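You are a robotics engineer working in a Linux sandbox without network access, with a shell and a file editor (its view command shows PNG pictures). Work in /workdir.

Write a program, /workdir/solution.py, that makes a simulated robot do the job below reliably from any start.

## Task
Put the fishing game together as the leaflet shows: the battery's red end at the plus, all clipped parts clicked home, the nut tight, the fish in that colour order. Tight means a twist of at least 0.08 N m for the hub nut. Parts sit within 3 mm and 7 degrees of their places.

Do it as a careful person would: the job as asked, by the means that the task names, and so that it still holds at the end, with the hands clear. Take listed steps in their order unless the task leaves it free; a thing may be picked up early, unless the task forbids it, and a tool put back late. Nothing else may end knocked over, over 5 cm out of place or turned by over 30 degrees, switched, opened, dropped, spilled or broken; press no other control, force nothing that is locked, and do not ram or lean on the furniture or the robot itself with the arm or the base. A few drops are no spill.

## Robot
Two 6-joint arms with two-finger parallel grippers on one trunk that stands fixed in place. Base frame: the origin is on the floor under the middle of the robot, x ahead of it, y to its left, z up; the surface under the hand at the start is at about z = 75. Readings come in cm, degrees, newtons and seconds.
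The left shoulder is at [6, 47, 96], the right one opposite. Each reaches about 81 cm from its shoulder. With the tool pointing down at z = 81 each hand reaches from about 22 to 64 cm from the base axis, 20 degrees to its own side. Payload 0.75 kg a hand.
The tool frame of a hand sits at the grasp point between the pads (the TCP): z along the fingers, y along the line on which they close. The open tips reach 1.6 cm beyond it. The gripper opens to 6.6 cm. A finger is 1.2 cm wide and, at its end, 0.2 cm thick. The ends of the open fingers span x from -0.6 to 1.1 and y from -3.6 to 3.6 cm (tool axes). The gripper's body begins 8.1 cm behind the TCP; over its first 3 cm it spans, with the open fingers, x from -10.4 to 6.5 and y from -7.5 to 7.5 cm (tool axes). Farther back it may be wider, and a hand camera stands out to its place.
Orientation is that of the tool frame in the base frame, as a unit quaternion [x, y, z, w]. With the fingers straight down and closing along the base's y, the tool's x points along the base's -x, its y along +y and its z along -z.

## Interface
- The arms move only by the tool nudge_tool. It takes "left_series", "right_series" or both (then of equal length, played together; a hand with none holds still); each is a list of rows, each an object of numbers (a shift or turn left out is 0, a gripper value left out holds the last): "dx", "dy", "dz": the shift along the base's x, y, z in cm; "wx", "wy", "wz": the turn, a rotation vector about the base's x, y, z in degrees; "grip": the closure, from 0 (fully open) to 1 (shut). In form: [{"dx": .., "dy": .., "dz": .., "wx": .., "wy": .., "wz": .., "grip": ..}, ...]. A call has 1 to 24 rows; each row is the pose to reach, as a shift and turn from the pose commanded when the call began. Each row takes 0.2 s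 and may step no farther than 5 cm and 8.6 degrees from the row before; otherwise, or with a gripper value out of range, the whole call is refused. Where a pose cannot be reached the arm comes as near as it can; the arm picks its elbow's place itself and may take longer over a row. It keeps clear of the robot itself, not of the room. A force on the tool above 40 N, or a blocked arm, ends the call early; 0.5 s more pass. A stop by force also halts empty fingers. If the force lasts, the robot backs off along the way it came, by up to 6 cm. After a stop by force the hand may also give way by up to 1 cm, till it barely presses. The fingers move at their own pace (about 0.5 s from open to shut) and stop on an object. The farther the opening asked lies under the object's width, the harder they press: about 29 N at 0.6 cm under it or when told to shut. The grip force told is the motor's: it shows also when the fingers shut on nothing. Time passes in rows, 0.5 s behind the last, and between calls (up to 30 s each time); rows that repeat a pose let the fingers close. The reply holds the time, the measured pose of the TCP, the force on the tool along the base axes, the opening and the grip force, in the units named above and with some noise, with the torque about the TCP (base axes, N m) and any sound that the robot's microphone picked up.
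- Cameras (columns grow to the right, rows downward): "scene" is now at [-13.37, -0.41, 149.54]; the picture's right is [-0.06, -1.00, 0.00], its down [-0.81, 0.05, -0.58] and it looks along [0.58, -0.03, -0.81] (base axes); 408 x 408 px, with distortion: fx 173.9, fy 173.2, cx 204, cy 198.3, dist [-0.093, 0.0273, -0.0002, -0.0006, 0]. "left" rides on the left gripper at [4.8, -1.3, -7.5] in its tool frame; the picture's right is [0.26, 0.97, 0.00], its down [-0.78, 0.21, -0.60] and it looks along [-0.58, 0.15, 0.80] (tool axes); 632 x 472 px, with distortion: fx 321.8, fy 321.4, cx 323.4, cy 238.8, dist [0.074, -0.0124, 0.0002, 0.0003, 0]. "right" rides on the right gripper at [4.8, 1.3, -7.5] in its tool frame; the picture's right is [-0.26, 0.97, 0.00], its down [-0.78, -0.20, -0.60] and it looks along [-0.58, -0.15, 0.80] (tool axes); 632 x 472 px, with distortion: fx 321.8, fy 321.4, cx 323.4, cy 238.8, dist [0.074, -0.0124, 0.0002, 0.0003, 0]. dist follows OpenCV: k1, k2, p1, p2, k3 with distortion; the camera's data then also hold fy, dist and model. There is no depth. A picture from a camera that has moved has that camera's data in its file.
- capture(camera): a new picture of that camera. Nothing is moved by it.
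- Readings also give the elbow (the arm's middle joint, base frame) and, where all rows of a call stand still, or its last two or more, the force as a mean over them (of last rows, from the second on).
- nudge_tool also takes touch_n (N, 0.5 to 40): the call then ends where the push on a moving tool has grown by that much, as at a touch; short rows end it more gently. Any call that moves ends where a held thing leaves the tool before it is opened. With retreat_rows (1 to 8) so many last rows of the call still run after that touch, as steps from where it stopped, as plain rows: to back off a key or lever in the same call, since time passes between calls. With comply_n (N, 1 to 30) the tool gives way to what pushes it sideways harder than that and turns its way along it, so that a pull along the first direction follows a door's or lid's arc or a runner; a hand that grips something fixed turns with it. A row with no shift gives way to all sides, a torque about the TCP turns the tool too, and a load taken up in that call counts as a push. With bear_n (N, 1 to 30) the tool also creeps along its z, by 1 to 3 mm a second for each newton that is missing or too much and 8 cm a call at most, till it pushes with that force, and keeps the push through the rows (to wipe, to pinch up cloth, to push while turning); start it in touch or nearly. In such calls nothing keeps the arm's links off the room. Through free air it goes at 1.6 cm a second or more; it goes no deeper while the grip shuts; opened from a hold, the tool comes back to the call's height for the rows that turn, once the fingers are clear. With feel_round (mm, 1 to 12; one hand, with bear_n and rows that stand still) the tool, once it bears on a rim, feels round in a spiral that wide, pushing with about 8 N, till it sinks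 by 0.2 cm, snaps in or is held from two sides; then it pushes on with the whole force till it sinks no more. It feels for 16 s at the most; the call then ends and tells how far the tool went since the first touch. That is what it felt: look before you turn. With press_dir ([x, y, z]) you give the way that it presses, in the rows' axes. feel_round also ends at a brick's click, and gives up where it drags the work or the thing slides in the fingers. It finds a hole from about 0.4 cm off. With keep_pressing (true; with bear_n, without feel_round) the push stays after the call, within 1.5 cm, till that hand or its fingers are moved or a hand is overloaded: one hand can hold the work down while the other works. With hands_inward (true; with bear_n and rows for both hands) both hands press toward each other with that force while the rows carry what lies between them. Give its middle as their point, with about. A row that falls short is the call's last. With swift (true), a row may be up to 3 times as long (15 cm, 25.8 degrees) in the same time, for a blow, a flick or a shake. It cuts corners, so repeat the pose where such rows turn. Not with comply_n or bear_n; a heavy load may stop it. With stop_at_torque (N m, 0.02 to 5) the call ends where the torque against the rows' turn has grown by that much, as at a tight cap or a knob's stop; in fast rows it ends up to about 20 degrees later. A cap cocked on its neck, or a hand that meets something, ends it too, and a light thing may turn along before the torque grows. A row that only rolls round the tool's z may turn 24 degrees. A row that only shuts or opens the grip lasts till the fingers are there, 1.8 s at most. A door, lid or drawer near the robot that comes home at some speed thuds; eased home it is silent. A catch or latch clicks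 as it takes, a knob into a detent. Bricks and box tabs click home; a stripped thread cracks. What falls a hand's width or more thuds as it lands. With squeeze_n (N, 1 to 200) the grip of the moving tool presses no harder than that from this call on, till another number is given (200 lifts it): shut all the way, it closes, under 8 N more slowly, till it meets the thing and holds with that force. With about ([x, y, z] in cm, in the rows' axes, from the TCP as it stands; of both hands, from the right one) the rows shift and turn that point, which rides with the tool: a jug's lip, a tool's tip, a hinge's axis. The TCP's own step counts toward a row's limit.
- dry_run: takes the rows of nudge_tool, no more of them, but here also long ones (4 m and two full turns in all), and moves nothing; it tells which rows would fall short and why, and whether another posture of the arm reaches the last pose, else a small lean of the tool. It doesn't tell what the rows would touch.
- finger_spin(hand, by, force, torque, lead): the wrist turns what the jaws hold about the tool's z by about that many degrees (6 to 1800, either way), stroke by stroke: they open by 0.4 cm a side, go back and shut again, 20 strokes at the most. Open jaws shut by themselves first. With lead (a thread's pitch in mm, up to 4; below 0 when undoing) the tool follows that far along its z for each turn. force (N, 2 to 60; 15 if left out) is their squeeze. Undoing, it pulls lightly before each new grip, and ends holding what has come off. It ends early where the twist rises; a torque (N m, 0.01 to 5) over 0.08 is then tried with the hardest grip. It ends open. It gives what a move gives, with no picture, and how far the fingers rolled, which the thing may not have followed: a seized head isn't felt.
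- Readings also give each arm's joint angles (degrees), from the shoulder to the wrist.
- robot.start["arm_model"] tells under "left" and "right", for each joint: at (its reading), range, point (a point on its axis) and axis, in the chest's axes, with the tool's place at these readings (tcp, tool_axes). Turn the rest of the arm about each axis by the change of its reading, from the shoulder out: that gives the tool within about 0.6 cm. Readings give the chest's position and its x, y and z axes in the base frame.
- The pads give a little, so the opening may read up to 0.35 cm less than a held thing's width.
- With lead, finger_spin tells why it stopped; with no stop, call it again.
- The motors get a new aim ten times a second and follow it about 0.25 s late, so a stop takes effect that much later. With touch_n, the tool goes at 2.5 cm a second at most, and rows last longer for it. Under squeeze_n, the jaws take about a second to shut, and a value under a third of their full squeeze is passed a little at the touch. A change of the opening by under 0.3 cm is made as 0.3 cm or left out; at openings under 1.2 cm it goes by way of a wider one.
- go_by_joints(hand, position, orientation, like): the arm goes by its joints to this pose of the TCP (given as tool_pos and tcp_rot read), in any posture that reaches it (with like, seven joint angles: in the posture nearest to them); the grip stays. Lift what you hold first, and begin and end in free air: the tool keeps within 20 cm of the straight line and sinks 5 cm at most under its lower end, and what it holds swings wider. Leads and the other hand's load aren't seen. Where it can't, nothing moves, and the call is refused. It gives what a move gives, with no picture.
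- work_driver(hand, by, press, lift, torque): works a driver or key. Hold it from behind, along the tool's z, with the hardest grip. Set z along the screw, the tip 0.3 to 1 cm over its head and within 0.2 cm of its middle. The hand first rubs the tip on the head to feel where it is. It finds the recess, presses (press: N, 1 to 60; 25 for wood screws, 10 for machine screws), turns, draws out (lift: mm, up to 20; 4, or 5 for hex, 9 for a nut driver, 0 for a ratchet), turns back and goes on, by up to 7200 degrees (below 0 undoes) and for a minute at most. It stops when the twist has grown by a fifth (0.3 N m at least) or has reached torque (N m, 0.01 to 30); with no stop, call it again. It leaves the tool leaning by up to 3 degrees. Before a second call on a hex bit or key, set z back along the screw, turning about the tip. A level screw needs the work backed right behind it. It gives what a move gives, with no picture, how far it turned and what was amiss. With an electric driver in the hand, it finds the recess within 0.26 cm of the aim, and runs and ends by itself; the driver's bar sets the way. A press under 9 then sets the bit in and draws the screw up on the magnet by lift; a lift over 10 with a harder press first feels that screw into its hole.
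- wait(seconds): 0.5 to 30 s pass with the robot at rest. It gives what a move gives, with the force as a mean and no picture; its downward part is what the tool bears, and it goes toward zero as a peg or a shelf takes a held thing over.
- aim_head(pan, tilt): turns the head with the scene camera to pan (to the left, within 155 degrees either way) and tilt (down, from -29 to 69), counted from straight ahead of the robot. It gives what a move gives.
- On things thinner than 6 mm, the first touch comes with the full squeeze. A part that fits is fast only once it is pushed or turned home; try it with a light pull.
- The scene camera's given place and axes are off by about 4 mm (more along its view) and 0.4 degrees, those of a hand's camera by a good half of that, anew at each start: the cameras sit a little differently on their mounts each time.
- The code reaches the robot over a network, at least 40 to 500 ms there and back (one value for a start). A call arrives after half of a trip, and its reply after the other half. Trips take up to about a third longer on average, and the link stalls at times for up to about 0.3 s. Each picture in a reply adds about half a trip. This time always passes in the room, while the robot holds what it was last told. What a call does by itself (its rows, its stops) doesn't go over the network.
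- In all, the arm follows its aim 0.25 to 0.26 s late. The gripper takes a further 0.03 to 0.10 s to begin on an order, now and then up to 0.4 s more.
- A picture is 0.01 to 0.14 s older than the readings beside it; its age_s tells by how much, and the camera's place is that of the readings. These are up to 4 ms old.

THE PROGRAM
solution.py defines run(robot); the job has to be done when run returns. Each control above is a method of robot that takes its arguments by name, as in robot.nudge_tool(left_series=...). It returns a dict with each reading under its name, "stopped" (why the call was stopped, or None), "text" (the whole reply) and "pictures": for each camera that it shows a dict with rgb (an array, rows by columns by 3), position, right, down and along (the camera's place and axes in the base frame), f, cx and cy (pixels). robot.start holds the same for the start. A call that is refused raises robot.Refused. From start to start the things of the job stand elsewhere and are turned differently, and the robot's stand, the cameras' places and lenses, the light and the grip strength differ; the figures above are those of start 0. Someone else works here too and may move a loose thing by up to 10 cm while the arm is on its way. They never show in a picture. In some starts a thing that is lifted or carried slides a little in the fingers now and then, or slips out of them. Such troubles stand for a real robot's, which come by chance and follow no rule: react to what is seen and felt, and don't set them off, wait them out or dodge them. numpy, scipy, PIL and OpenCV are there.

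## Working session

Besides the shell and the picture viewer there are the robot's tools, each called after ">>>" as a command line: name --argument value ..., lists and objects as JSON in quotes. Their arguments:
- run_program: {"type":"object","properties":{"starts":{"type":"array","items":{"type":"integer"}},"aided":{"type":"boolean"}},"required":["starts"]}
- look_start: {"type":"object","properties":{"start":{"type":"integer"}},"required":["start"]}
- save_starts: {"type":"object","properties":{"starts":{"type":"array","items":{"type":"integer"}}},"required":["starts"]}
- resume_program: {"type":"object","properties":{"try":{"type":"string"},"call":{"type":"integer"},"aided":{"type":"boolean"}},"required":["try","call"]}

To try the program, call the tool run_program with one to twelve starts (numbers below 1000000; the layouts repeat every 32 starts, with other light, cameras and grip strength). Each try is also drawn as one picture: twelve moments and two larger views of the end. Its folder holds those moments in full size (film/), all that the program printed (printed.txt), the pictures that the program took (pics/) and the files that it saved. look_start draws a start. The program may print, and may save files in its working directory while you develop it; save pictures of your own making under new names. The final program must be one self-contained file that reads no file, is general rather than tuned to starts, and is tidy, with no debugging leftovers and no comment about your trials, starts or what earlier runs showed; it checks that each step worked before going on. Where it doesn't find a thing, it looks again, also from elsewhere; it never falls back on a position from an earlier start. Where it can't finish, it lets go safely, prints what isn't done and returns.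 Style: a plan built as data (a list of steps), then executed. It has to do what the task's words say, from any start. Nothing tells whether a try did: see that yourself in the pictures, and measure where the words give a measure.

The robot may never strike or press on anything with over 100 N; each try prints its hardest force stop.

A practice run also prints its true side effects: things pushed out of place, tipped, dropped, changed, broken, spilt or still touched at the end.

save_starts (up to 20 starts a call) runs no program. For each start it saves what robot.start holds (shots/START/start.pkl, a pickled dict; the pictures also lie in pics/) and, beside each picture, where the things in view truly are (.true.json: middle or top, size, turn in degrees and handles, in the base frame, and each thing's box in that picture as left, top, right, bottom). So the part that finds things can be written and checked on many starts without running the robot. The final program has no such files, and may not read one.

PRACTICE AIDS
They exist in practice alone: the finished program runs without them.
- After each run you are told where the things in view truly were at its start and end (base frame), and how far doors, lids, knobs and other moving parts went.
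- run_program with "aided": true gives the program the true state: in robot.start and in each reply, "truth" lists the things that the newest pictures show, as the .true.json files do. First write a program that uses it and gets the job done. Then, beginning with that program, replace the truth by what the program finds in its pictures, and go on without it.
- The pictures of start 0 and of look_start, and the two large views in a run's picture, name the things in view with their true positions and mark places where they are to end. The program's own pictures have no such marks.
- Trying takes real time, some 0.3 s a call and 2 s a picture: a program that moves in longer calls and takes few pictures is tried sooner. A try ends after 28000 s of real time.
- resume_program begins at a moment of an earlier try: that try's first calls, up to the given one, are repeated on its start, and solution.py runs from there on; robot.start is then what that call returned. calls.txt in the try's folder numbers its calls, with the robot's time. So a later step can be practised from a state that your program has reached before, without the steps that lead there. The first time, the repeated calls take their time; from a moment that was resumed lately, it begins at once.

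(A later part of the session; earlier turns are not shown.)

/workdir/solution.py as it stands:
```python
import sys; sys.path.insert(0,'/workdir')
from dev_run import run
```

>>> run_program --starts '[164,1091,1082,1146,1090,1093,1112,1031,1064,1072,1141,1115]' --aided true

```text
start 164: the program ran to its end; ended at 1348 s after 776 calls; force stops 0; side effects: none; picture: runs/048_start164/film.png
truly, at the start (base frame, cm): pond turntable middle [55.3, 25.5, 77.8], turned -90.0 degrees; red fish middle [57.9, -24.6, 78.1], turned -90.0 degrees; yellow fish middle [53.5, -19.0, 78.1], turned -90.0 degrees; white fish middle [62.3, -24.6, 78.1], turned -90.0 degrees; red fish middle [53.5, -30.2, 78.1], turned -90.0 degrees; yellow fish middle [57.8, -33.9, 78.1], turned -121.0 degrees; white fish middle [53.5, -24.6, 78.1], turned -90.0 degrees; red fish middle [62.3, -19.0, 78.1], turned -90.0 degrees; yellow fish middle [68.2, -33.6, 76.7], turned 110.0 degrees; white fish middle [57.9, -19.0, 78.1], turned -90.0 degrees; game battery middle [41.3, 25.0, 77.6], turned -90.0 degrees; geared motor middle [47.2, -20.1, 77.5], turned 6.0 degrees; motor housing middle [47.5, -29.0, 77.4], turned -90.0 degrees; hub nut middle [35.0, 15.6, 76.1], turned -150.0 degrees; fishing rod middle [41.3, -25.0, 77.5], turned -90.0 degrees; fishing rod middle [37.7, -25.0, 77.5], turned -90.0 degrees
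truly, at the end (base frame, cm): pond turntable middle [51.3, 3.8, 80.0], turned -90.0 degrees; red fish middle [51.3, -2.1, 80.6], turned 178.0 degrees; yellow fish middle [53.4, 9.3, 80.6], turned -60.0 degrees; white fish middle [47.5, -0.7, 80.6], turned -93.0 degrees; red fish middle [56.5, 6.8, 80.6], turned 44.0 degrees; yellow fish middle [55.2, -0.8, 80.6], turned -70.0 degrees; white fish middle [57.3, 2.7, 80.6], turned -48.0 degrees; red fish middle [46.2, 6.9, 80.6], turned -129.0 degrees; yellow fish middle [45.3, 2.7, 80.6], turned 112.0 degrees; white fish middle [49.3, 9.3, 80.6], turned 61.0 degrees; geared motor middle [51.3, -6.8, 78.4], turned -91.0 degrees; drive cog middle [51.3, -5.4, 79.4], turned 1.0 degrees; motor housing middle [51.3, -8.8, 79.4], turned -90.0 degrees; hub nut middle [51.3, 3.8, 82.1], turned 7.0 degrees; fishing rod middle [42.1, -1.0, 79.6], turned -90.0 degrees; fishing rod middle [60.5, -1.1, 79.6], turned -90.0 degrees
truly, parts that move: drive stick turns from 0 (shut) to 25 (open) degrees: -0 at the start, -0 to -0 on the way, -0 at the end
The fishing game is put together.

start 1091: the program ran to its end; ended at 1158 s after 727 calls; force stops 0; side effects: none; picture: runs/048_start1091/film.png
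truly, at the start (base frame, cm): pond turntable middle [60.3, 15.5, 77.8], turned -90.0 degrees; red fish middle [62.9, -34.6, 78.1], turned -90.0 degrees; yellow fish middle [53.2, -26.9, 78.1], turned -23.0 degrees; white fish middle [67.3, -34.6, 78.1], turned -90.0 degrees; red fish middle [58.5, -40.2, 78.1], turned -90.0 degrees; yellow fish middle [62.9, -40.2, 78.1], turned -90.0 degrees; white fish middle [58.5, -34.6, 78.1], turned -90.0 degrees; red fish middle [67.3, -29.0, 78.1], turned -90.0 degrees; yellow fish middle [68.9, -43.1, 78.1], turned 29.0 degrees; white fish middle [62.9, -29.0, 78.1], turned -90.0 degrees; game battery middle [46.3, 15.0, 77.6], turned -90.0 degrees; geared motor middle [42.3, -22.6, 77.5], turned -155.0 degrees; motor housing middle [52.5, -39.0, 77.4], turned -90.0 degrees; hub nut middle [42.5, 5.8, 77.1], turned -139.0 degrees; fishing rod middle [46.3, -35.0, 77.5], turned -90.0 degrees; fishing rod middle [42.7, -35.0, 77.5], turned -90.0 degrees
truly, at the end (base frame, cm): pond turntable middle [56.3, -6.2, 80.0], turned -91.0 degrees; red fish middle [61.4, -3.4, 80.6], turned -129.0 degrees; yellow fish middle [60.0, -10.9, 80.6], turned 100.0 degrees; white fish middle [52.3, -10.7, 80.6], turned -69.0 degrees; red fish middle [56.2, -12.2, 80.6], turned -50.0 degrees; yellow fish middle [58.3, -0.7, 80.6], turned -82.0 degrees; white fish middle [62.3, -7.3, 80.6], turned -109.0 degrees; red fish middle [51.2, -3.2, 80.6], turned -86.0 degrees; yellow fish middle [50.4, -7.2, 80.6], turned 58.0 degrees; white fish middle [54.4, -0.5, 80.6], turned -35.0 degrees; game battery middle [56.2, -21.0, 78.0], turned -90.0 degrees; geared motor middle [56.2, -16.9, 78.4], turned -90.0 degrees; drive cog middle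 [56.2, -15.4, 79.4], turned 87.0 degrees; motor housing middle [56.2, -18.8, 79.4], turned -90.0 degrees; hub nut middle [56.3, -6.3, 82.1], turned -171.0 degrees; fishing rod middle [65.5, -11.1, 79.6], turned -90.0 degrees
The fishing game is put together.

start 1082: the program ran to its end; ended at 1383 s after 824 calls; force stops 0; side effects: none; picture: runs/048_start1082/film.png
truly, at the start (base frame, cm): pond turntable middle [60.3, 15.5, 77.8], turned -90.0 degrees; red fish middle [62.9, -34.6, 78.1], turned -90.0 degrees; yellow fish middle [58.5, -29.0, 78.1], turned -90.0 degrees; white fish middle [67.3, -34.6, 78.1], turned -90.0 degrees; red fish middle [58.5, -40.2, 78.1], turned -90.0 degrees; yellow fish middle [62.9, -40.2, 78.1], turned -90.0 degrees; white fish middle [58.5, -34.6, 78.1], turned -90.0 degrees; red fish middle [67.3, -29.0, 78.1], turned -90.0 degrees; yellow fish middle [69.7, -43.0, 78.1], turned 62.0 degrees; white fish middle [62.9, -29.0, 78.1], turned -90.0 degrees; game battery middle [46.3, 15.0, 77.6], turned -90.0 degrees; geared motor middle [52.4, -32.1, 77.5], turned 154.0 degrees; motor housing middle [53.9, -47.5, 76.9], turned 5.0 degrees; hub nut middle [39.5, 10.5, 76.3], turned -90.0 degrees; fishing rod middle [46.3, -35.0, 77.5], turned -90.0 degrees; fishing rod middle [42.7, -35.0, 77.5], turned -90.0 degrees
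truly, at the end (base frame, cm): pond turntable middle [56.4, -6.1, 80.0], turned -89.0 degrees; red fish middle [61.5, -3.0, 80.6], turned -128.0 degrees; yellow fish middle [58.3, -0.4, 80.6], turned 10.0 degrees; white fish middle [52.6, -10.7, 80.6], turned -101.0 degrees; red fish middle [56.6, -12.0, 80.6], turned 16.0 degrees; yellow fish middle [60.3, -10.7, 80.6], turned -155.0 degrees; white fish middle [62.2, -7.0, 80.6], turned -161.0 degrees; red fish middle [51.2, -3.1, 80.6], turned -105.0 degrees; yellow fish middle [50.4, -7.3, 80.6], turned 41.0 degrees; white fish middle [54.2, -0.5, 80.6], turned -4.0 degrees; drive cog middle [56.4, -15.2, 79.5], turned -80.0 degrees; motor housing middle [56.4, -18.7, 79.4], turned -90.0 degrees; hub nut middle [56.4, -6.1, 82.1], turned -22.0 degrees; fishing rod middle [65.6, -10.9, 79.6], turned -90.0 degrees; fishing rod middle [47.2, -10.9, 79.6], turned -90.0 degrees
the motor is not where it should be; trying again
The fishing game is put together.

start 1146: the program ran to its end; ended at 1288 s after 732 calls; force stops 0; side effects: none; picture: runs/048_start1146/film.png
truly, at the start (base frame, cm): pond turntable middle [60.3, 15.5, 77.8], turned -90.0 degrees; red fish middle [62.9, -34.6, 78.1], turned -90.0 degrees; yellow fish middle [58.5, -29.0, 78.1], turned -90.0 degrees; white fish middle [67.3, -34.6, 78.1], turned -90.0 degrees; red fish middle [58.5, -40.2, 78.1], turned -90.0 degrees; yellow fish middle [62.9, -40.2, 78.1], turned -90.0 degrees; white fish middle [58.5, -34.6, 78.1], turned -90.0 degrees; red fish middle [67.3, -29.0, 78.1], turned -90.0 degrees; yellow fish middle [69.7, -43.0, 78.1], turned 62.0 degrees; white fish middle [62.9, -29.0, 78.1], turned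 -90.0 degrees; game battery middle [46.3, 15.0, 77.6], turned -90.0 degrees; geared motor middle [52.4, -32.1, 77.5], turned 154.0 degrees; motor housing middle [53.9, -47.5, 76.9], turned 5.0 degrees; hub nut middle [39.5, 10.5, 76.3], turned -90.0 degrees; fishing rod middle [46.3, -35.0, 77.5], turned -90.0 degrees; fishing rod middle [42.7, -35.0, 77.5], turned -90.0 degrees
truly, at the end (base frame, cm): pond turntable middle [56.3, -6.3, 80.0], turned -90.0 degrees; red fish middle [61.6, -3.3, 80.6], turned -148.0 degrees; yellow fish middle [58.5, -0.7, 80.6], turned -7.0 degrees; white fish middle [52.5, -10.8, 80.6], turned -30.0 degrees; red fish middle [56.3, -12.2, 80.6], turned 44.0 degrees; yellow fish middle [60.1, -10.9, 80.6], turned 25.0 degrees; white fish middle [62.3, -7.3, 80.6], turned -176.0 degrees; red fish middle [51.2, -3.2, 80.6], turned -112.0 degrees; yellow fish middle [50.4, -7.2, 80.6], turned 43.0 degrees; white fish middle [54.4, -0.6, 80.6], turned -12.0 degrees; drive cog middle [56.3, -15.4, 79.4], turned 66.0 degrees; motor housing middle [56.3, -18.8, 79.4], turned -90.0 degrees; hub nut middle [56.3, -6.2, 82.1], turned -20.0 degrees; fishing rod middle [65.5, -11.0, 79.6], turned -90.0 degrees; fishing rod middle [47.1, -11.1, 79.6], turned -90.0 degrees
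truly, parts that move: rear wheels turns from 0 (shut) to 360 (open) degrees: 0 at the start, 0 to 0 on the way, 0 at the end
The fishing game is put together.

start 1090: the program ran to its end; ended at 1811 s after 1052 calls; force stops 0; side effects: none; picture: runs/048_start1090/film.png
truly, at the start (base frame, cm): pond turntable middle [55.3, 20.5, 77.8], turned -90.0 degrees; red fish middle [57.9, -29.6, 78.1], turned -90.0 degrees; yellow fish middle [53.5, -24.0, 78.1], turned -90.0 degrees; white fish middle [62.3, -29.6, 78.1], turned -90.0 degrees; red fish middle [53.5, -35.2, 78.1], turned -90.0 degrees; yellow fish middle [57.9, -35.2, 78.1], turned -90.0 degrees; white fish middle [53.5, -29.6, 78.1], turned -90.0 degrees; red fish middle [68.0, -24.3, 76.2], turned -98.0 degrees; yellow fish middle [68.2, -38.8, 76.7], turned -179.0 degrees; white fish middle [57.9, -24.0, 78.1], turned -90.0 degrees; game battery middle [41.3, 20.0, 77.6], turned -90.0 degrees; geared motor middle [38.0, -16.5, 77.5], turned 65.0 degrees; drive cog middle [40.2, 35.7, 75.6], turned 23.0 degrees; motor housing middle [47.5, -34.0, 77.4], turned -90.0 degrees; hub nut middle [43.3, 13.4, 77.1], turned -150.0 degrees; fishing rod middle [41.3, -30.0, 77.5], turned -90.0 degrees
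truly, at the end (base frame, cm): pond turntable middle [51.3, -1.2, 80.0], turned -90.0 degrees; red fish middle [51.3, -7.1, 80.6], turned 108.0 degrees; yellow fish middle [55.2, -5.9, 80.6], turned 147.0 degrees; white fish middle [62.3, -29.6, 78.1], turned -90.0 degrees; red fish middle [56.5, 1.7, 80.6], turned -82.0 degrees; yellow fish middle [53.5, 4.5, 80.6], turned -150.0 degrees; white fish middle [57.3, -2.3, 80.6], turned -16.0 degrees; red fish middle [68.0, -24.3, 76.2], turned -98.0 degrees; yellow fish middle [68.2, -38.8, 76.7], turned -179.0 degrees; white fish middle [49.4, 4.5, 80.6], turned 15.0 degrees; motor housing middle [51.3, -13.8, 79.4], turned -90.0 degrees; hub nut middle [51.3, -1.2, 82.1], turned -78.0 degrees; fishing rod middle [41.3, -30.0, 77.5], turned -90.0 degrees; fishing rod middle [37.7, -30.0, 77.5], turned -90.0 degrees
Stopped: no red fish is to be found. Not done: red fish (set_in), yellow fish (set_in), white fish (set_in), rod (clip_in), rod (clip_in)

start 1093: the program ran to its end; ended at 1219 s after 708 calls; force stops 0; side effects: none; picture: runs/048_start1093/film.png
truly, at the start (base frame, cm): pond turntable middle [50.3, 30.5, 77.8], turned -90.0 degrees; red fish middle [52.9, -19.6, 78.1], turned -90.0 degrees; yellow fish middle [47.3, -11.5, 78.1], turned -153.0 degrees; white fish middle [57.3, -19.6, 78.1], turned -90.0 degrees; red fish middle [48.5, -25.2, 78.1], turned -90.0 degrees; yellow fish middle [52.9, -25.2, 78.1], turned -90.0 degrees; white fish middle [48.5, -19.6, 78.1], turned -90.0 degrees; red fish middle [62.5, -12.6, 76.2], turned 27.0 degrees; yellow fish middle [62.4, -28.5, 76.7], turned -104.0 degrees; white fish middle [52.9, -14.0, 78.1], turned -90.0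 degrees; game battery middle [36.3, 30.0, 77.6], turned -90.0 degrees; geared motor middle [42.7, -14.0, 77.7], turned -90.0 degrees; drive cog middle [43.6, 41.4, 76.2], turned -174.0 degrees; motor housing middle [42.5, -24.0, 77.4], turned -90.0 degrees; hub nut middle [30.1, 16.1, 76.3], turned 156.0 degrees; fishing rod middle [36.3, -20.0, 77.5], turned -90.0 degrees
truly, at the end (base frame, cm): pond turntable middle [46.3, 8.9, 80.0], turned -89.0 degrees; red fish middle [51.4, 12.0, 80.6], turned 68.0 degrees; yellow fish middle [50.3, 4.4, 80.6], turned 94.0 degrees; white fish middle [42.6, 4.3, 80.6], turned -169.0 degrees; red fish middle [46.4, 2.8, 80.6], turned 154.0 degrees; yellow fish middle [48.3, 14.4, 80.6], turned 155.0 degrees; white fish middle [52.3, 7.9, 80.6], turned 45.0 degrees; red fish middle [41.2, 11.8, 80.6], turned 116.0 degrees; yellow fish middle [40.5, 7.7, 80.6], turned -79.0 degrees; white fish middle [44.2, 14.5, 80.6], turned 45.0 degrees; drive cog middle [46.4, -0.3, 79.4], turned -7.0 degrees; motor housing middle [46.3, -3.7, 79.4], turned -90.0 degrees; hub nut middle [46.3, 8.8, 82.1], turned -15.0 degrees; fishing rod middle [37.1, 4.0, 79.6], turned -90.0 degrees; fishing rod middle [55.5, 4.0, 79.6], turned -90.0 degrees
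The fishing game is put together.

start 1112: the program ran to its end; ended at 1171 s after 618 calls; force stops 0; side effects: none; picture: runs/048_start1112/film.png
truly, at the start (base frame, cm): pond turntable middle [45.3, 20.5, 77.8], turned -90.0 degrees; red fish middle [47.9, -29.6, 78.1], turned -90.0 degrees; yellow fish middle [43.5, -24.0, 78.1], turned -90.0 degrees; white fish middle [52.3, -29.6, 78.1], turned -90.0 degrees; red fish middle [43.5, -35.2, 78.1], turned -90.0 degrees; yellow fish middle [47.9, -35.2, 78.1], turned -90.0 degrees; white fish middle [43.5, -29.6, 78.1], turned -90.0 degrees; red fish middle [52.3, -24.0, 78.1], turned -90.0 degrees; yellow fish middle [53.4, -37.8, 78.1], turned 36.0 degrees; white fish middle [47.9, -24.0, 78.1], turned -90.0 degrees; game battery middle [31.3, 20.0, 77.6], turned -90.0 degrees; geared motor middle [37.7, -24.0, 77.7], turned -90.0 degrees; drive cog middle [29.2, 31.3, 76.2], turned -53.0 degrees; motor housing middle [37.5, -34.0, 77.4], turned -90.0 degrees; hub nut middle [25.1, 12.5, 76.3], turned -154.0 degrees; fishing rod middle [31.3, -30.0, 77.5], turned -90.0 degrees
truly, at the end (base frame, cm): pond turntable middle [41.3, -1.2, 80.0], turned -90.0 degrees; red fish middle [46.3, 1.8, 80.6], turned -131.0 degrees; yellow fish middle [35.3, -2.2, 80.6], turned 66.0 degrees; white fish middle [39.2, 4.3, 80.6], turned -40.0 degrees; red fish middle [41.2, -7.1, 80.6], turned -172.0 degrees; yellow fish middle [45.2, -5.7, 80.6], turned 162.0 degrees; white fish middle [47.2, -2.2, 80.6], turned -126.0 degrees; red fish middle [36.1, 1.8, 80.6], turned -66.0 degrees; yellow fish middle [43.3, 4.5, 80.6], turned 22.0 degrees; white fish middle [37.4, -5.7, 80.6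], turned -114.0 degrees; motor housing middle [41.3, -13.8, 79.4], turned -90.0 degrees; hub nut middle [41.3, -1.2, 82.1], turned 15.0 degrees; fishing rod middle [50.5, -6.0, 79.6], turned -90.0 degrees; fishing rod middle [32.1, -6.0, 79.6], turned -90.0 degrees
The fishing game is put together.

start 1031: the program ran to its end; ended at 1405 s after 792 calls; force stops 0; side effects: none; picture: runs/048_start1031/film.png
truly, at the start (base frame, cm): pond turntable middle [55.3, 25.5, 77.8], turned -90.0 degrees; red fish middle [57.9, -24.6, 78.1], turned -90.0 degrees; yellow fish middle [53.0, -16.5, 78.1], turned 70.0 degrees; white fish middle [62.3, -24.6, 78.1], turned -90.0 degrees; red fish middle [53.5, -30.2, 78.1], turned -90.0 degrees; yellow fish middle [57.9, -30.2, 78.1], turned -90.0 degrees; white fish middle [46.0, -20.6, 78.1], turned -170.0 degrees; red fish middle [62.3, -19.0, 78.1], turned -90.0 degrees; yellow fish middle [67.8, -31.1, 76.2], turned -83.0 degrees; white fish middle [57.5, -16.4, 78.1], turned -5.0 degrees; game battery middle [41.3, 25.0, 77.6], turned -90.0 degrees; geared motor middle [49.7, -37.8, 77.0], turned 104.0 degrees; drive cog middle [40.5, 38.8, 75.6], turned -154.0 degrees; motor housing middle [47.5, -29.0, 77.4], turned -90.0 degrees; hub nut middle [38.6, 21.0, 77.1], turned -179.0 degrees; fishing rod middle [41.3, -25.0, 77.5], turned -90.0 degrees
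truly, at the end (base frame, cm): pond turntable middle [51.3, 3.8, 80.0], turned -91.0 degrees; red fish middle [56.6, 6.7, 80.6], turned 108.0 degrees; yellow fish middle [55.1, -0.9, 80.6], turned 2.0 degrees; white fish middle [47.4, -0.7, 80.6], turned -92.0 degrees; red fish middle [51.2, -2.2, 80.6], turned 152.0 degrees; yellow fish middle [53.4, 9.4, 80.6], turned -55.0 degrees; white fish middle [57.1, 2.7, 80.6], turned 88.0 degrees; red fish middle [46.1, 6.8, 80.6], turned -133.0 degrees; yellow fish middle [45.5, 2.8, 80.6], turned -170.0 degrees; white fish middle [49.3, 9.6, 80.6], turned -60.0 degrees; geared motor middle [51.2, -6.8, 78.4], turned -90.0 degrees; drive cog middle [51.2, -5.4, 79.4], turned -120.0 degrees; motor housing middle [51.2, -8.8, 79.4], turned -90.0 degrees; hub nut middle [51.3, 3.8, 82.1], turned -179.0 degrees; fishing rod middle [60.5, -1.0, 79.6], turned -90.0 degrees; fishing rod middle [42.1, -1.0, 79.6], turned -90.0 degrees
truly, parts that move: rear wheels turns from 0 (shut) to 360 (open) degrees: 0 at the start, 0 to 0 on the way, 0 at the end; drive stick turns from 0 (shut) to 25 (open) degrees: -0 at the start, -0 to -0 on the way, -0 at the end
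The fishing game is put together.

start 1064: the program ran to its end; ended at 806 s after 361 calls; force stops 0; side effects: none; picture: runs/048_start1064/film.png
truly, at the start (base frame, cm): pond turntable middle [55.3, 30.5, 77.8], turned -90.0 degrees; red fish middle [57.9, -19.6, 78.1], turned -90.0 degrees; yellow fish middle [53.5, -14.0, 78.1], turned -90.0 degrees; white fish middle [62.3, -19.6, 78.1], turned -90.0 degrees; red fish middle [48.9, -24.5, 78.1], turned 156.0 degrees; yellow fish middle [57.9, -25.2, 78.1], turned -90.0 degrees; white fish middle [53.5, -19.6, 78.1], turned -90.0 degrees; red fish middle [62.3, -14.0, 78.1], turned -90.0 degrees; yellow fish middle [66.1, -27.6, 76.7], turned 0.0 degrees; white fish middle [57.9, -14.0, 78.1], turned -90.0 degrees; game battery middle [41.3, 30.0, 77.6], turned -90.0 degrees; geared motor middle [37.8, -3.4, 77.5], turned -98.0 degrees; drive cog middle [46.2, 41.8, 75.6], turned 172.0 degrees; motor housing middle [52.8, -32.3, 76.7], turned -165.0 degrees; hub nut middle [36.6, 21.2, 77.1], turned 27.0 degrees; fishing rod middle [41.3, -20.0, 77.5], turned -90.0 degrees
truly, at the end (base frame, cm): pond turntable middle [55.3, 30.5, 77.8], turned -90.0 degrees; red fish middle [57.9, -19.6, 78.1], turned -90.0 degrees; yellow fish middle [53.5, -14.0, 78.1], turned -90.0 degrees; white fish middle [62.3, -19.6, 78.1], turned -90.0 degrees; red fish middle [48.9, -24.5, 78.1], turned 156.0 degrees; yellow fish middle [57.9, -25.2, 78.1], turned -90.0 degrees; white fish middle [53.5, -19.6, 78.1], turned -90.0 degrees; red fish middle [62.3, -14.0, 78.1], turned -90.0 degrees; yellow fish middle [66.1, -27.6, 76.7], turned 0.0 degrees; white fish middle [57.9, -14.0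, 78.1], turned -90.0 degrees; game battery middle [51.3, -6.0, 78.0], turned -90.0 degrees; geared motor middle [51.3, -1.8, 78.4], turned -91.0 degrees; motor housing middle [52.8, -32.3, 76.7], turned -165.0 degrees; hub nut middle [36.6, 21.2, 77.1], turned 27.0 degrees; fishing rod middle [41.3, -20.0, 77.5], turned -90.0 degrees; fishing rod middle [37.7, -20.0, 77.5], turned -90.0 degrees
the left arm stopped in row 2 (left hand): the held thing left the tool; the commanded pose is now the measured one; trying again
no grip gets the cog to its place; trying again
no grip gets the cog to its place; trying again
no grip gets the cog to its place; trying again
no grip gets the cog to its place; trying again
no grip gets the cog to its place; trying again
no grip gets the cog to its place; trying again
Stopped: the cog could not be fitted. Not done: cog (clip_in), housing (clip_in), turntable (set_in), nut (set_in), nut (tighten), red fish (set_in), yellow fish (set_in), white fish (set_in), red fish (set_in), yellow fish (set_in), white fish (set_in), red fish (set_in), yellow fish (set_in), white fish (set_in), rod (clip_in), rod (clip_in)

start 1072: the program ran to its end; ended at 1409 s after 734 calls; force stops 0; side effects: none; picture: runs/048_start1072/film.png
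truly, at the start (base frame, cm): pond turntable middle [50.3, 25.5, 77.8], turned -90.0 degrees; red fish middle [52.9, -24.6, 78.1], turned -90.0 degrees; yellow fish middle [48.5, -19.0, 78.1], turned -90.0 degrees; white fish middle [57.3, -24.6, 78.1], turned -90.0 degrees; red fish middle [48.5, -30.2, 78.1], turned -90.0 degrees; yellow fish middle [52.5, -32.8, 78.1], turned -98.0 degrees; white fish middle [48.5, -24.6, 78.1], turned -90.0 degrees; red fish middle [57.3, -19.0, 78.1], turned -90.0 degrees; yellow fish middle [59.7, -32.7, 78.1], turned 136.0 degrees; white fish middle [52.9, -19.0, 78.1], turned -90.0 degrees; game battery middle [36.3, 25.0, 77.6], turned -90.0 degrees; geared motor middle [32.6, 6.3, 77.5], turned 88.0 degrees; drive cog middle [33.8, 28.8, 77.0], turned 162.0 degrees; motor housing middle [44.0, -37.0, 76.9], turned -6.0 degrees; hub nut middle [30.1, 20.9, 76.3], turned 87.0 degrees; fishing rod middle [36.3, -25.0, 77.5], turned -90.0 degrees
truly, at the end (base frame, cm): pond turntable middle [46.3, 3.8, 80.0], turned -90.0 degrees; red fish middle [51.4, 6.8, 80.6], turned -26.0 degrees; yellow fish middle [48.3, 9.5, 80.6], turned -169.0 degrees; white fish middle [52.1, 2.8, 80.6], turned -21.0 degrees; red fish middle [46.3, -2.2, 80.6], turned -153.0 degrees; yellow fish middle [50.2, -0.7, 80.6], turned 149.0 degrees; white fish middle [42.3, -0.9, 80.6], turned -175.0 degrees; red fish middle [41.1, 6.8, 80.6], turned -124.0 degrees; yellow fish middle [40.4, 2.8, 80.6], turned 133.0 degrees; white fish middle [44.3, 9.4, 80.6], turned -125.0 degrees; geared motor middle [46.3, -6.8, 78.4], turned -90.0 degrees; drive cog middle [46.3, -5.4, 79.4], turned -165.0 degrees; motor housing middle [46.3, -8.8, 79.4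], turned -90.0 degrees; hub nut middle [46.3, 3.8, 82.1], turned -89.0 degrees; fishing rod middle [55.5, -1.0, 79.6], turned -90.0 degrees; fishing rod middle [37.1, -1.0, 79.6], turned -90.0 degrees
the left arm does not get where it should; trying again
The fishing game is put together.

start 1141: the program ran to its end; ended at 1442 s after 756 calls; force stops 0; side effects: none; picture: runs/048_start1141/film.png
truly, at the start (base frame, cm): pond turntable middle [50.3, 25.5, 77.8], turned -90.0 degrees; red fish middle [52.9, -24.6, 78.1], turned -90.0 degrees; yellow fish middle [46.4, -16.8, 78.1], turned 152.0 degrees; white fish middle [57.3, -24.6, 78.1], turned -90.0 degrees; red fish middle [48.5, -30.2, 78.1], turned -90.0 degrees; yellow fish middle [52.9, -30.2, 78.1], turned -90.0 degrees; white fish middle [48.5, -24.6, 78.1], turned -90.0 degrees; red fish middle [57.3, -19.0, 78.1], turned -90.0 degrees; yellow fish middle [63.8, -33.0, 76.7], turned 60.0 degrees; white fish middle [52.9, -19.0, 78.1], turned -90.0 degrees; game battery middle [36.3, 25.0, 77.6], turned -90.0 degrees; geared motor middle [33.0, -12.3, 77.5], turned 79.0 degrees; drive cog middle [31.9, 31.9, 77.0], turned -142.0 degrees; motor housing middle [42.5, -29.0, 77.4], turned -90.0 degrees; hub nut middle [32.4, 17.5, 77.1], turned 123.0 degrees; fishing rod middle [36.3, -25.0, 77.5], turned -90.0 degrees
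truly, at the end (base frame, cm): pond turntable middle [46.3, 3.8, 80.0], turned -90.0 degrees; red fish middle [46.2, -2.2, 80.6], turned -86.0 degrees; yellow fish middle [50.1, -0.9, 80.6], turned 42.0 degrees; white fish middle [42.3, -0.9, 80.6], turned 134.0 degrees; red fish middle [51.5, 6.7, 80.6], turned 70.0 degrees; yellow fish middle [48.3, 9.5, 80.6], turned 153.0 degrees; white fish middle [44.2, 9.3, 80.6], turned -104.0 degrees; red fish middle [41.1, 6.9, 80.6], turned -93.0 degrees; yellow fish middle [40.3, 2.7, 80.6], turned 77.0 degrees; white fish middle [52.1, 2.7, 80.6], turned -116.0 degrees; geared motor middle [46.3, -6.8, 78.4], turned -90.0 degrees; drive cog middle [46.3, -5.4, 79.4], turned -105.0 degrees; motor housing middle [46.3, -8.8, 79.4], turned -90.0 degrees; hub nut middle [46.3, 3.8, 82.1], turned -130.0 degrees; fishing rod middle [55.5, -1.0, 79.6], turned -90.0 degrees; fishing rod middle [37.1, -1.1, 79.6], turned -90.0 degrees
the left arm stopped in row 16 (left hand): the held thing left the tool; the commanded pose is now the measured one; trying again
The fishing game is put together.

start 1115: the program ran to its end; ended at 1167 s after 635 calls; force stops 0; side effects: none; picture: runs/048_start1115/film.png
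truly, at the start (base frame, cm): pond turntable middle [45.3, 25.5, 77.8], turned -90.0 degrees; red fish middle [47.9, -24.6, 78.1], turned -90.0 degrees; yellow fish middle [43.5, -19.0, 78.1], turned -90.0 degrees; white fish middle [60.1, -24.6, 76.7], turned 55.0 degrees; red fish middle [45.7, -34.1, 78.1], turned 87.0 degrees; yellow fish middle [47.9, -30.2, 78.1], turned -90.0 degrees; white fish middle [43.5, -24.6, 78.1], turned -90.0 degrees; red fish middle [52.3, -19.0, 78.1], turned -90.0 degrees; yellow fish middle [64.0, -32.6, 76.2], turned -76.0 degrees; white fish middle [47.9, -19.0, 78.1], turned -90.0 degrees; game battery middle [31.3, 25.0, 77.6], turned -90.0 degrees; geared motor middle [37.7, -19.0, 77.7], turned -90.0 degrees; drive cog middle [32.0, 33.8, 77.0], turned 60.0 degrees; motor housing middle [37.5, -29.0, 77.4], turned -90.0 degrees; hub nut middle [27.8, 15.6, 77.1], turned -19.0 degrees; fishing rod middle [31.3, -25.0, 77.5], turned -90.0 degrees
truly, at the end (base frame, cm): pond turntable middle [41.3, 3.8, 80.0], turned -89.0 degrees; red fish middle [36.1, 6.8, 80.6], turned -28.0 degrees; yellow fish middle [45.2, -0.7, 80.6], turned 120.0 degrees; white fish middle [37.6, -0.8, 80.6], turned 70.0 degrees; red fish middle [41.5, -2.2, 80.6], turned 67.0 degrees; yellow fish middle [43.3, 9.4, 80.6], turned -179.0 degrees; white fish middle [39.2, 9.5, 80.6], turned -167.0 degrees; red fish middle [46.6, 6.9, 80.6], turned -152.0 degrees; yellow fish middle [35.5, 2.7, 80.6], turned 72.0 degrees; white fish middle [47.3, 2.9, 80.6], turned 22.0 degrees; geared motor middle [41.3, -6.8, 78.4], turned -90.0 degrees; drive cog middle [41.3, -5.3, 79.4], turned 127.0 degrees; motor housing middle [41.3, -8.8, 79.4],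 turned -90.0 degrees; hub nut middle [41.3, 3.8, 82.1], turned -138.0 degrees; fishing rod middle [50.5, -1.0, 79.6], turned -90.0 degrees; fishing rod middle [32.1, -1.0, 79.6], turned -90.0 degrees
the nut is not where it should be; trying again
The fishing game is put together.
```

```bash
cd /workdir && cp final_v2.py solution.py; python3 sm.py 048; grep -n "=====" runs/048_start1064/log.txt | head; awk 'NR>=1' runs/048_start1064/log.txt | grep -n -A45 "===== cog" | cut -c1-220 | head -120
```

```text
048_start164 survey 185.9 END 1348.4 legs 23 yaw -0.6 nut [('2178', '0.05'), ('2178', '-0.05')] | The fishing game is put together.
048_start1031 survey 198.9 END 1404.8 legs 23 yaw 0.1 nut [('2178', '-0.08'), ('2184', '0.05')] | The fishing game is put together.
048_start1064 survey 270.5 END 806.3 legs 4 yaw  nut [] | Stopped: the cog could not be fitted. Not done: cog (clip_in), housing
     [46] STOP stopped in row 2 (left hand): the held thing left the tool; the commanded pose is now
     [47] the left arm stopped in row 2 (left hand): the held thing left the tool; the commanded pose is now the measured one
     [68] no grip gets the cog to its place
     [80] no grip gets the cog to its place
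     [92] no grip gets the cog to its place
     [104] no grip gets the cog to its place
     [116] no grip gets the cog to its place
     [128] no grip gets the cog to its place
     CRASH END 806.3
048_start1072 survey 241.3 END 1408.8 legs 22 yaw 0.6 nut [('2178', '0.2'), ('2202', '-0.18')] | The fishing game is put together.
     [67] STOP None ["left hand out of reach, approached as far as the arm can: row 9 (row 9: the ar
     [68] STOP None ["left hand out of reach, approached as far as the arm can: row 2 (row 2: the ar
     [69] the left arm does not get where it should
048_start1082 survey 229.5 END 1383.0 legs 22 yaw 1.5 nut [('2160', '-0.02'), ('2172', '-0.02')] | The fishing game is put together.
     [25] the motor is not where it should be
     motor: thumb
048_start1090 survey 479.8 END 1810.7 legs 18 yaw -0.3 nut [('2184', '-0.08'), ('2214', '-0.02')] | Stopped: no red fish is to be found. Not done: red fish (set_in), yell
     CRASH END 1810.7
048_start1091 survey 198.7 END 1157.7 legs 20 yaw -0.8 nut [('2178', '0.13'), ('2178', '-0.1')] | The fishing game is put together.
048_start1093 survey 182.7 END 1218.6 legs 22 yaw 0.6 nut [('2178', '0.12'), ('2208', '-0.05')] | The fishing game is put together.
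048_start1112 survey 227.9 END 1171.2 legs 18 yaw 1.1 nut [('2178', '0.21'), ('2184', '-0.1')] | The fishing game is put together.
048_start1115 survey 223.2 END 1166.6 legs 19 yaw 0.5 nut [('2178', '0.13'), ('2196', '-0.06')] | The fishing game is put together.
     [56] the nut is not where it should be
048_start1141 survey 195.7 END 1441.7 legs 23 yaw -0.6 nut [('2178', '0.14'), ('2214', '-0.06')] | The fishing game is put together.
     [41] STOP stopped in row 16 (left hand): the held thing left the tool; the commanded pose is no
     [42] the left arm stopped in row 16 (left hand): the held thing left the tool; the commanded pose is now the measured one
048_start1146 survey 215.8 END 1287.5 legs 20 yaw 0.1 nut [('2184', '-0.18'), ('2184', '-0.18')] | The fishing game is put together.
20:===== battery 0 270.5 178.9
27:===== motor 0 275.5 300.8
40:===== cog 0 372.2 308.3
67:===== cog 1 557.3 548.4
79:===== cog 2 598.0 548.4
91:===== cog 3 638.9 548.4
103:===== cog 4 679.5 548.4
115:===== cog 5 721.7 548.4
127:===== cog 6 761.0 548.4
40:===== cog 0 372.2 308.3
41-leg cog left cost 1.2 2.0 tilt 19 None
42-  refit cog 0.57 0.57 0.89 [ 0.12  0.11 -0.  ] [-5.04 36.93  0.67] 0 #34 true [-5.1, 36.8, 0.6] t0
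43-  off part [-0.29 -0.08 -0.08] [1.3, -0.1, 2.4]
44-  at part [-0.11  0.03 -0.06] width 2.16
45-  in hand 0.45 0.45 [-0.02  0.04 -0.02  0.17 -1.74  1.6 ] base 0.61 [0.04 0.07] [-0.1  -5.59  7.3 ] #35 true [-0.1, -5.6, 7.3] t1
46-  STOP stopped in row 2 (left hand): the held thing left the tool; the commanded pose is now the measured one []
47-TROUBLE the left arm stopped in row 2 (left hand): the held thing left the tool; the commanded pose is now the measured one
48-closer cog [ 14.9 -16.4   2. ] 0.19 3 [('cog', [16.4, -17.5, 0.7], 0.24), ('cog', [15.4, -17.7, 0.9], 0.16)]
49-  stock housing [  1.59 -37.27   1.72] 14 0.47
50-  stock nut [-14.71  16.14   2.13] 1 0.57
51-  stock red fish [ 11.04 -19.02   3.03] 1 0.44
52-  stock yellow fish [  2.21 -19.04   3.1 ] 1 0.43
53-  stock white fish [ 11.01 -24.62   3.06] 1 0.42
54-  stock yellow fish [ 14.75 -32.63   1.62] 1 0.42
55-  stock yellow fish [  6.65 -30.24   3.03] 2 0.4
56-  missing ['cog']
57-closer cog [ 16.2 -17.7   0.6] 0.27 3 [('cog', [16.2, -17.6, 0.6], 0.32), ('cog', [16.2, -17.6, 0.6], 0.36)]
58-  stock housing [  1.59 -37.27   1.72] 14 0.47
59-  stock nut [-14.71  16.14   2.13] 1 0.57
60-  stock red fish [ 11.04 -19.02   3.03] 1 0.44
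61-  stock yellow fish [  2.21 -19.04   3.1 ] 1 0.43
62-  stock white fish [ 11.01 -24.62   3.06] 1 0.42
63-  stock yellow fish [ 14.75 -32.63   1.62] 1 0.42
64-  stock yellow fish [  6.65 -30.24   3.03] 2 0.4
65-  stock cog [ 16.22 -17.59   0.57] 2 0.36
66-  missing []
67:===== cog 1 557.3 548.4
68-TROUBLE no grip gets the cog to its place
69-closer cog [ 16.4 -17.6   0.6] 0.42 3 [('cog', [16.3, -17.6, 0.6], 0.45), ('cog', [16.3, -17.6, 0.6], 0.47)]
70-  stock housing [  1.59 -37.27   1.72] 14 0.47
71-  stock nut [-14.71  16.14   2.13] 1 0.57
72-  stock red fish [ 11.04 -19.02   3.03] 1 0.44
73-  stock yellow fish [  2.21 -19.04   3.1 ] 1 0.43
74-  stock white fish [ 11.01 -24.62   3.06] 1 0.42
75-  stock yellow fish [ 14.75 -32.63   1.62] 1 0.42
76-  stock yellow fish [  6.65 -30.24   3.03] 2 0.4
77-  stock cog [ 16.28 -17.6    0.64] 1 0.47
78-  missing []
79:===== cog 2 598.0 548.4
80-TROUBLE no grip gets the cog to its place
81-closer cog [ 16.3 -17.6   0.7] 0.39 3 [('cog', [16.3, -17.6, 0.6], 0.43), ('cog', [15.4, -18.5, 0.7], 0.16), ('cog', [16.3, -17.6, 0.6], 0.47)]
82-  stock housing [  1.59 -37.27   1.72] 14 0.47
83-  stock nut [-14.71  16.14   2.13] 1 0.57
84-  stock red fish [ 11.04 -19.02   3.03] 1 0.44
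85-  stock yellow fish [  2.21 -19.04   3.1 ] 1 0.43
86-  stock white fish [ 11.01 -24.62   3.06] 1 0.42
87-  stock yellow fish [ 14.75 -32.63   1.62] 1 0.42
88-  stock yellow fish [  6.65 -30.24   3.03] 2 0.4
89-  stock cog [ 16.31 -17.61   0.59] 1 0.47
90-  missing []
91:===== cog 3 638.9 548.4
92-TROUBLE no grip gets the cog to its place
93-closer cog [ 16.2 -17.6   0.8] 0.44 3 [('cog', [16.2, -17.6, 0.6], 0.39), ('cog', [16.2, -17.6, 0.7], 0.39)]
94-  stock housing [  1.59 -37.27   1.72] 14 0.47
95-  stock nut [-14.71  16.14   2.13] 1 0.57
96-  stock red fish [ 11.04 -19.02   3.03] 1 0.44
97-  stock yellow fish [  2.21 -19.04   3.1 ] 1 0.43
98-  stock white fish [ 11.01 -24.62   3.06] 1 0.42
99-  stock yellow fish [ 14.75 -32.63   1.62] 1 0.42
100-  stock yellow fish [  6.65 -30.24   3.03] 2 0.4
101-  stock cog [ 16.19 -17.56   0.65] 3 0.39
102-  missing []
103:===== cog 4 679.5 548.4
104-TROUBLE no grip gets the cog to its place
105-closer cog [ 16.3 -17.6   0.6] 0.41 3 [('cog', [16.2, -17.6, 0.7], 0.45), ('cog', [16.2, -17.6, 0.7], 0.4)]
106-  stock housing [  1.59 -37.27   1.72] 14 0.47
107-  stock nut [-14.71  16.14   2.13] 1 0.57
108-  stock red fish [ 11.04 -19.02   3.03] 1 0.44
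109-  stock yellow fish [  2.21 -19.04   3.1 ] 1 0.43
110-  stock white fish [ 11.01 -24.62   3.06] 1 0.42
111-  stock yellow fish [ 14.75 -32.63   1.62] 1 0.42
112-  stock yellow fish [  6.65 -30.24   3.03] 2 0.4
113-  stock cog [ 16.2  -17.6    0.71] 2 0.45
114-  missing []
115:===== cog 5 721.7 548.4
116-TROUBLE no grip gets the cog to its place
117-closer cog [ 16.2 -17.6   0.8] 0.34 3 [('cog', [16.4, -17.5, 0.7], 0.22), ('cog', [16.1, -17.9, 0.9], 0.27), ('cog', [16.3, -17.6, 0.5], 0.38)]
118-  stock housing [  1.59 -37.27   1.72] 14 0.47
119-  stock nut [-14.71  16.14   2.13] 1 0.57
120-  stock red fish [ 11.04 -19.02   3.03] 1 0.44
121-  stock yellow fish [  2.21 -19.04   3.1 ] 1 0.43
122-  stock white fish [ 11.01 -24.62   3.06] 1 0.42
123-  stock yellow fish [ 14.75 -32.63   1.62] 1 0.42
124-  stock yellow fish [  6.65 -30.24   3.03] 2 0.4
125-  stock cog [ 16.28 -17.59   0.54] 2 0.38
126-  missing []
127:===== cog 6 761.0 548.4
128-TROUBLE no grip gets the cog to its place
129-closer cog [ 16.3 -17.6   0.4] 0.34 3 [('cog', [16.6, -17.5, 0.6], 0.27), ('cog', [16.3, -17.6, 0.0], 0.19)]
130-  stock housing [  1.59 -37.27   1.72] 14 0.47
131-  stock nut [-14.71  16.14   2.13] 1 0.57
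132-  stock red fish [ 11.04 -19.02   3.03] 1 0.44
133-  stock yellow fish [  2.21 -19.04   3.1 ] 1 0.43
134-  stock white fish [ 11.01 -24.62   3.06] 1 0.42
135-  stock yellow fish [ 14.75 -32.63   1.62] 1 0.42
136-  stock yellow fish [  6.65 -30.24   3.03] 2 0.4
137-  stock cog [ 16.56 -17.45   0.59] 11 0.27
138-  missing []
139-Traceback (most recent call last):
140-  File "/workdir/lib.py", line 1978, in run
141-    job.carry_out(left[0])
142-    ~~~~~~~~~~~~~^^^^^^^^^
143-  File "/workdir/lib.py", line 1916, in carry_out
144-    raise Lost(f'the {step.part} could not be fitted')
145-lib.Lost: the cog could not be fitted
146-END 806.3
```

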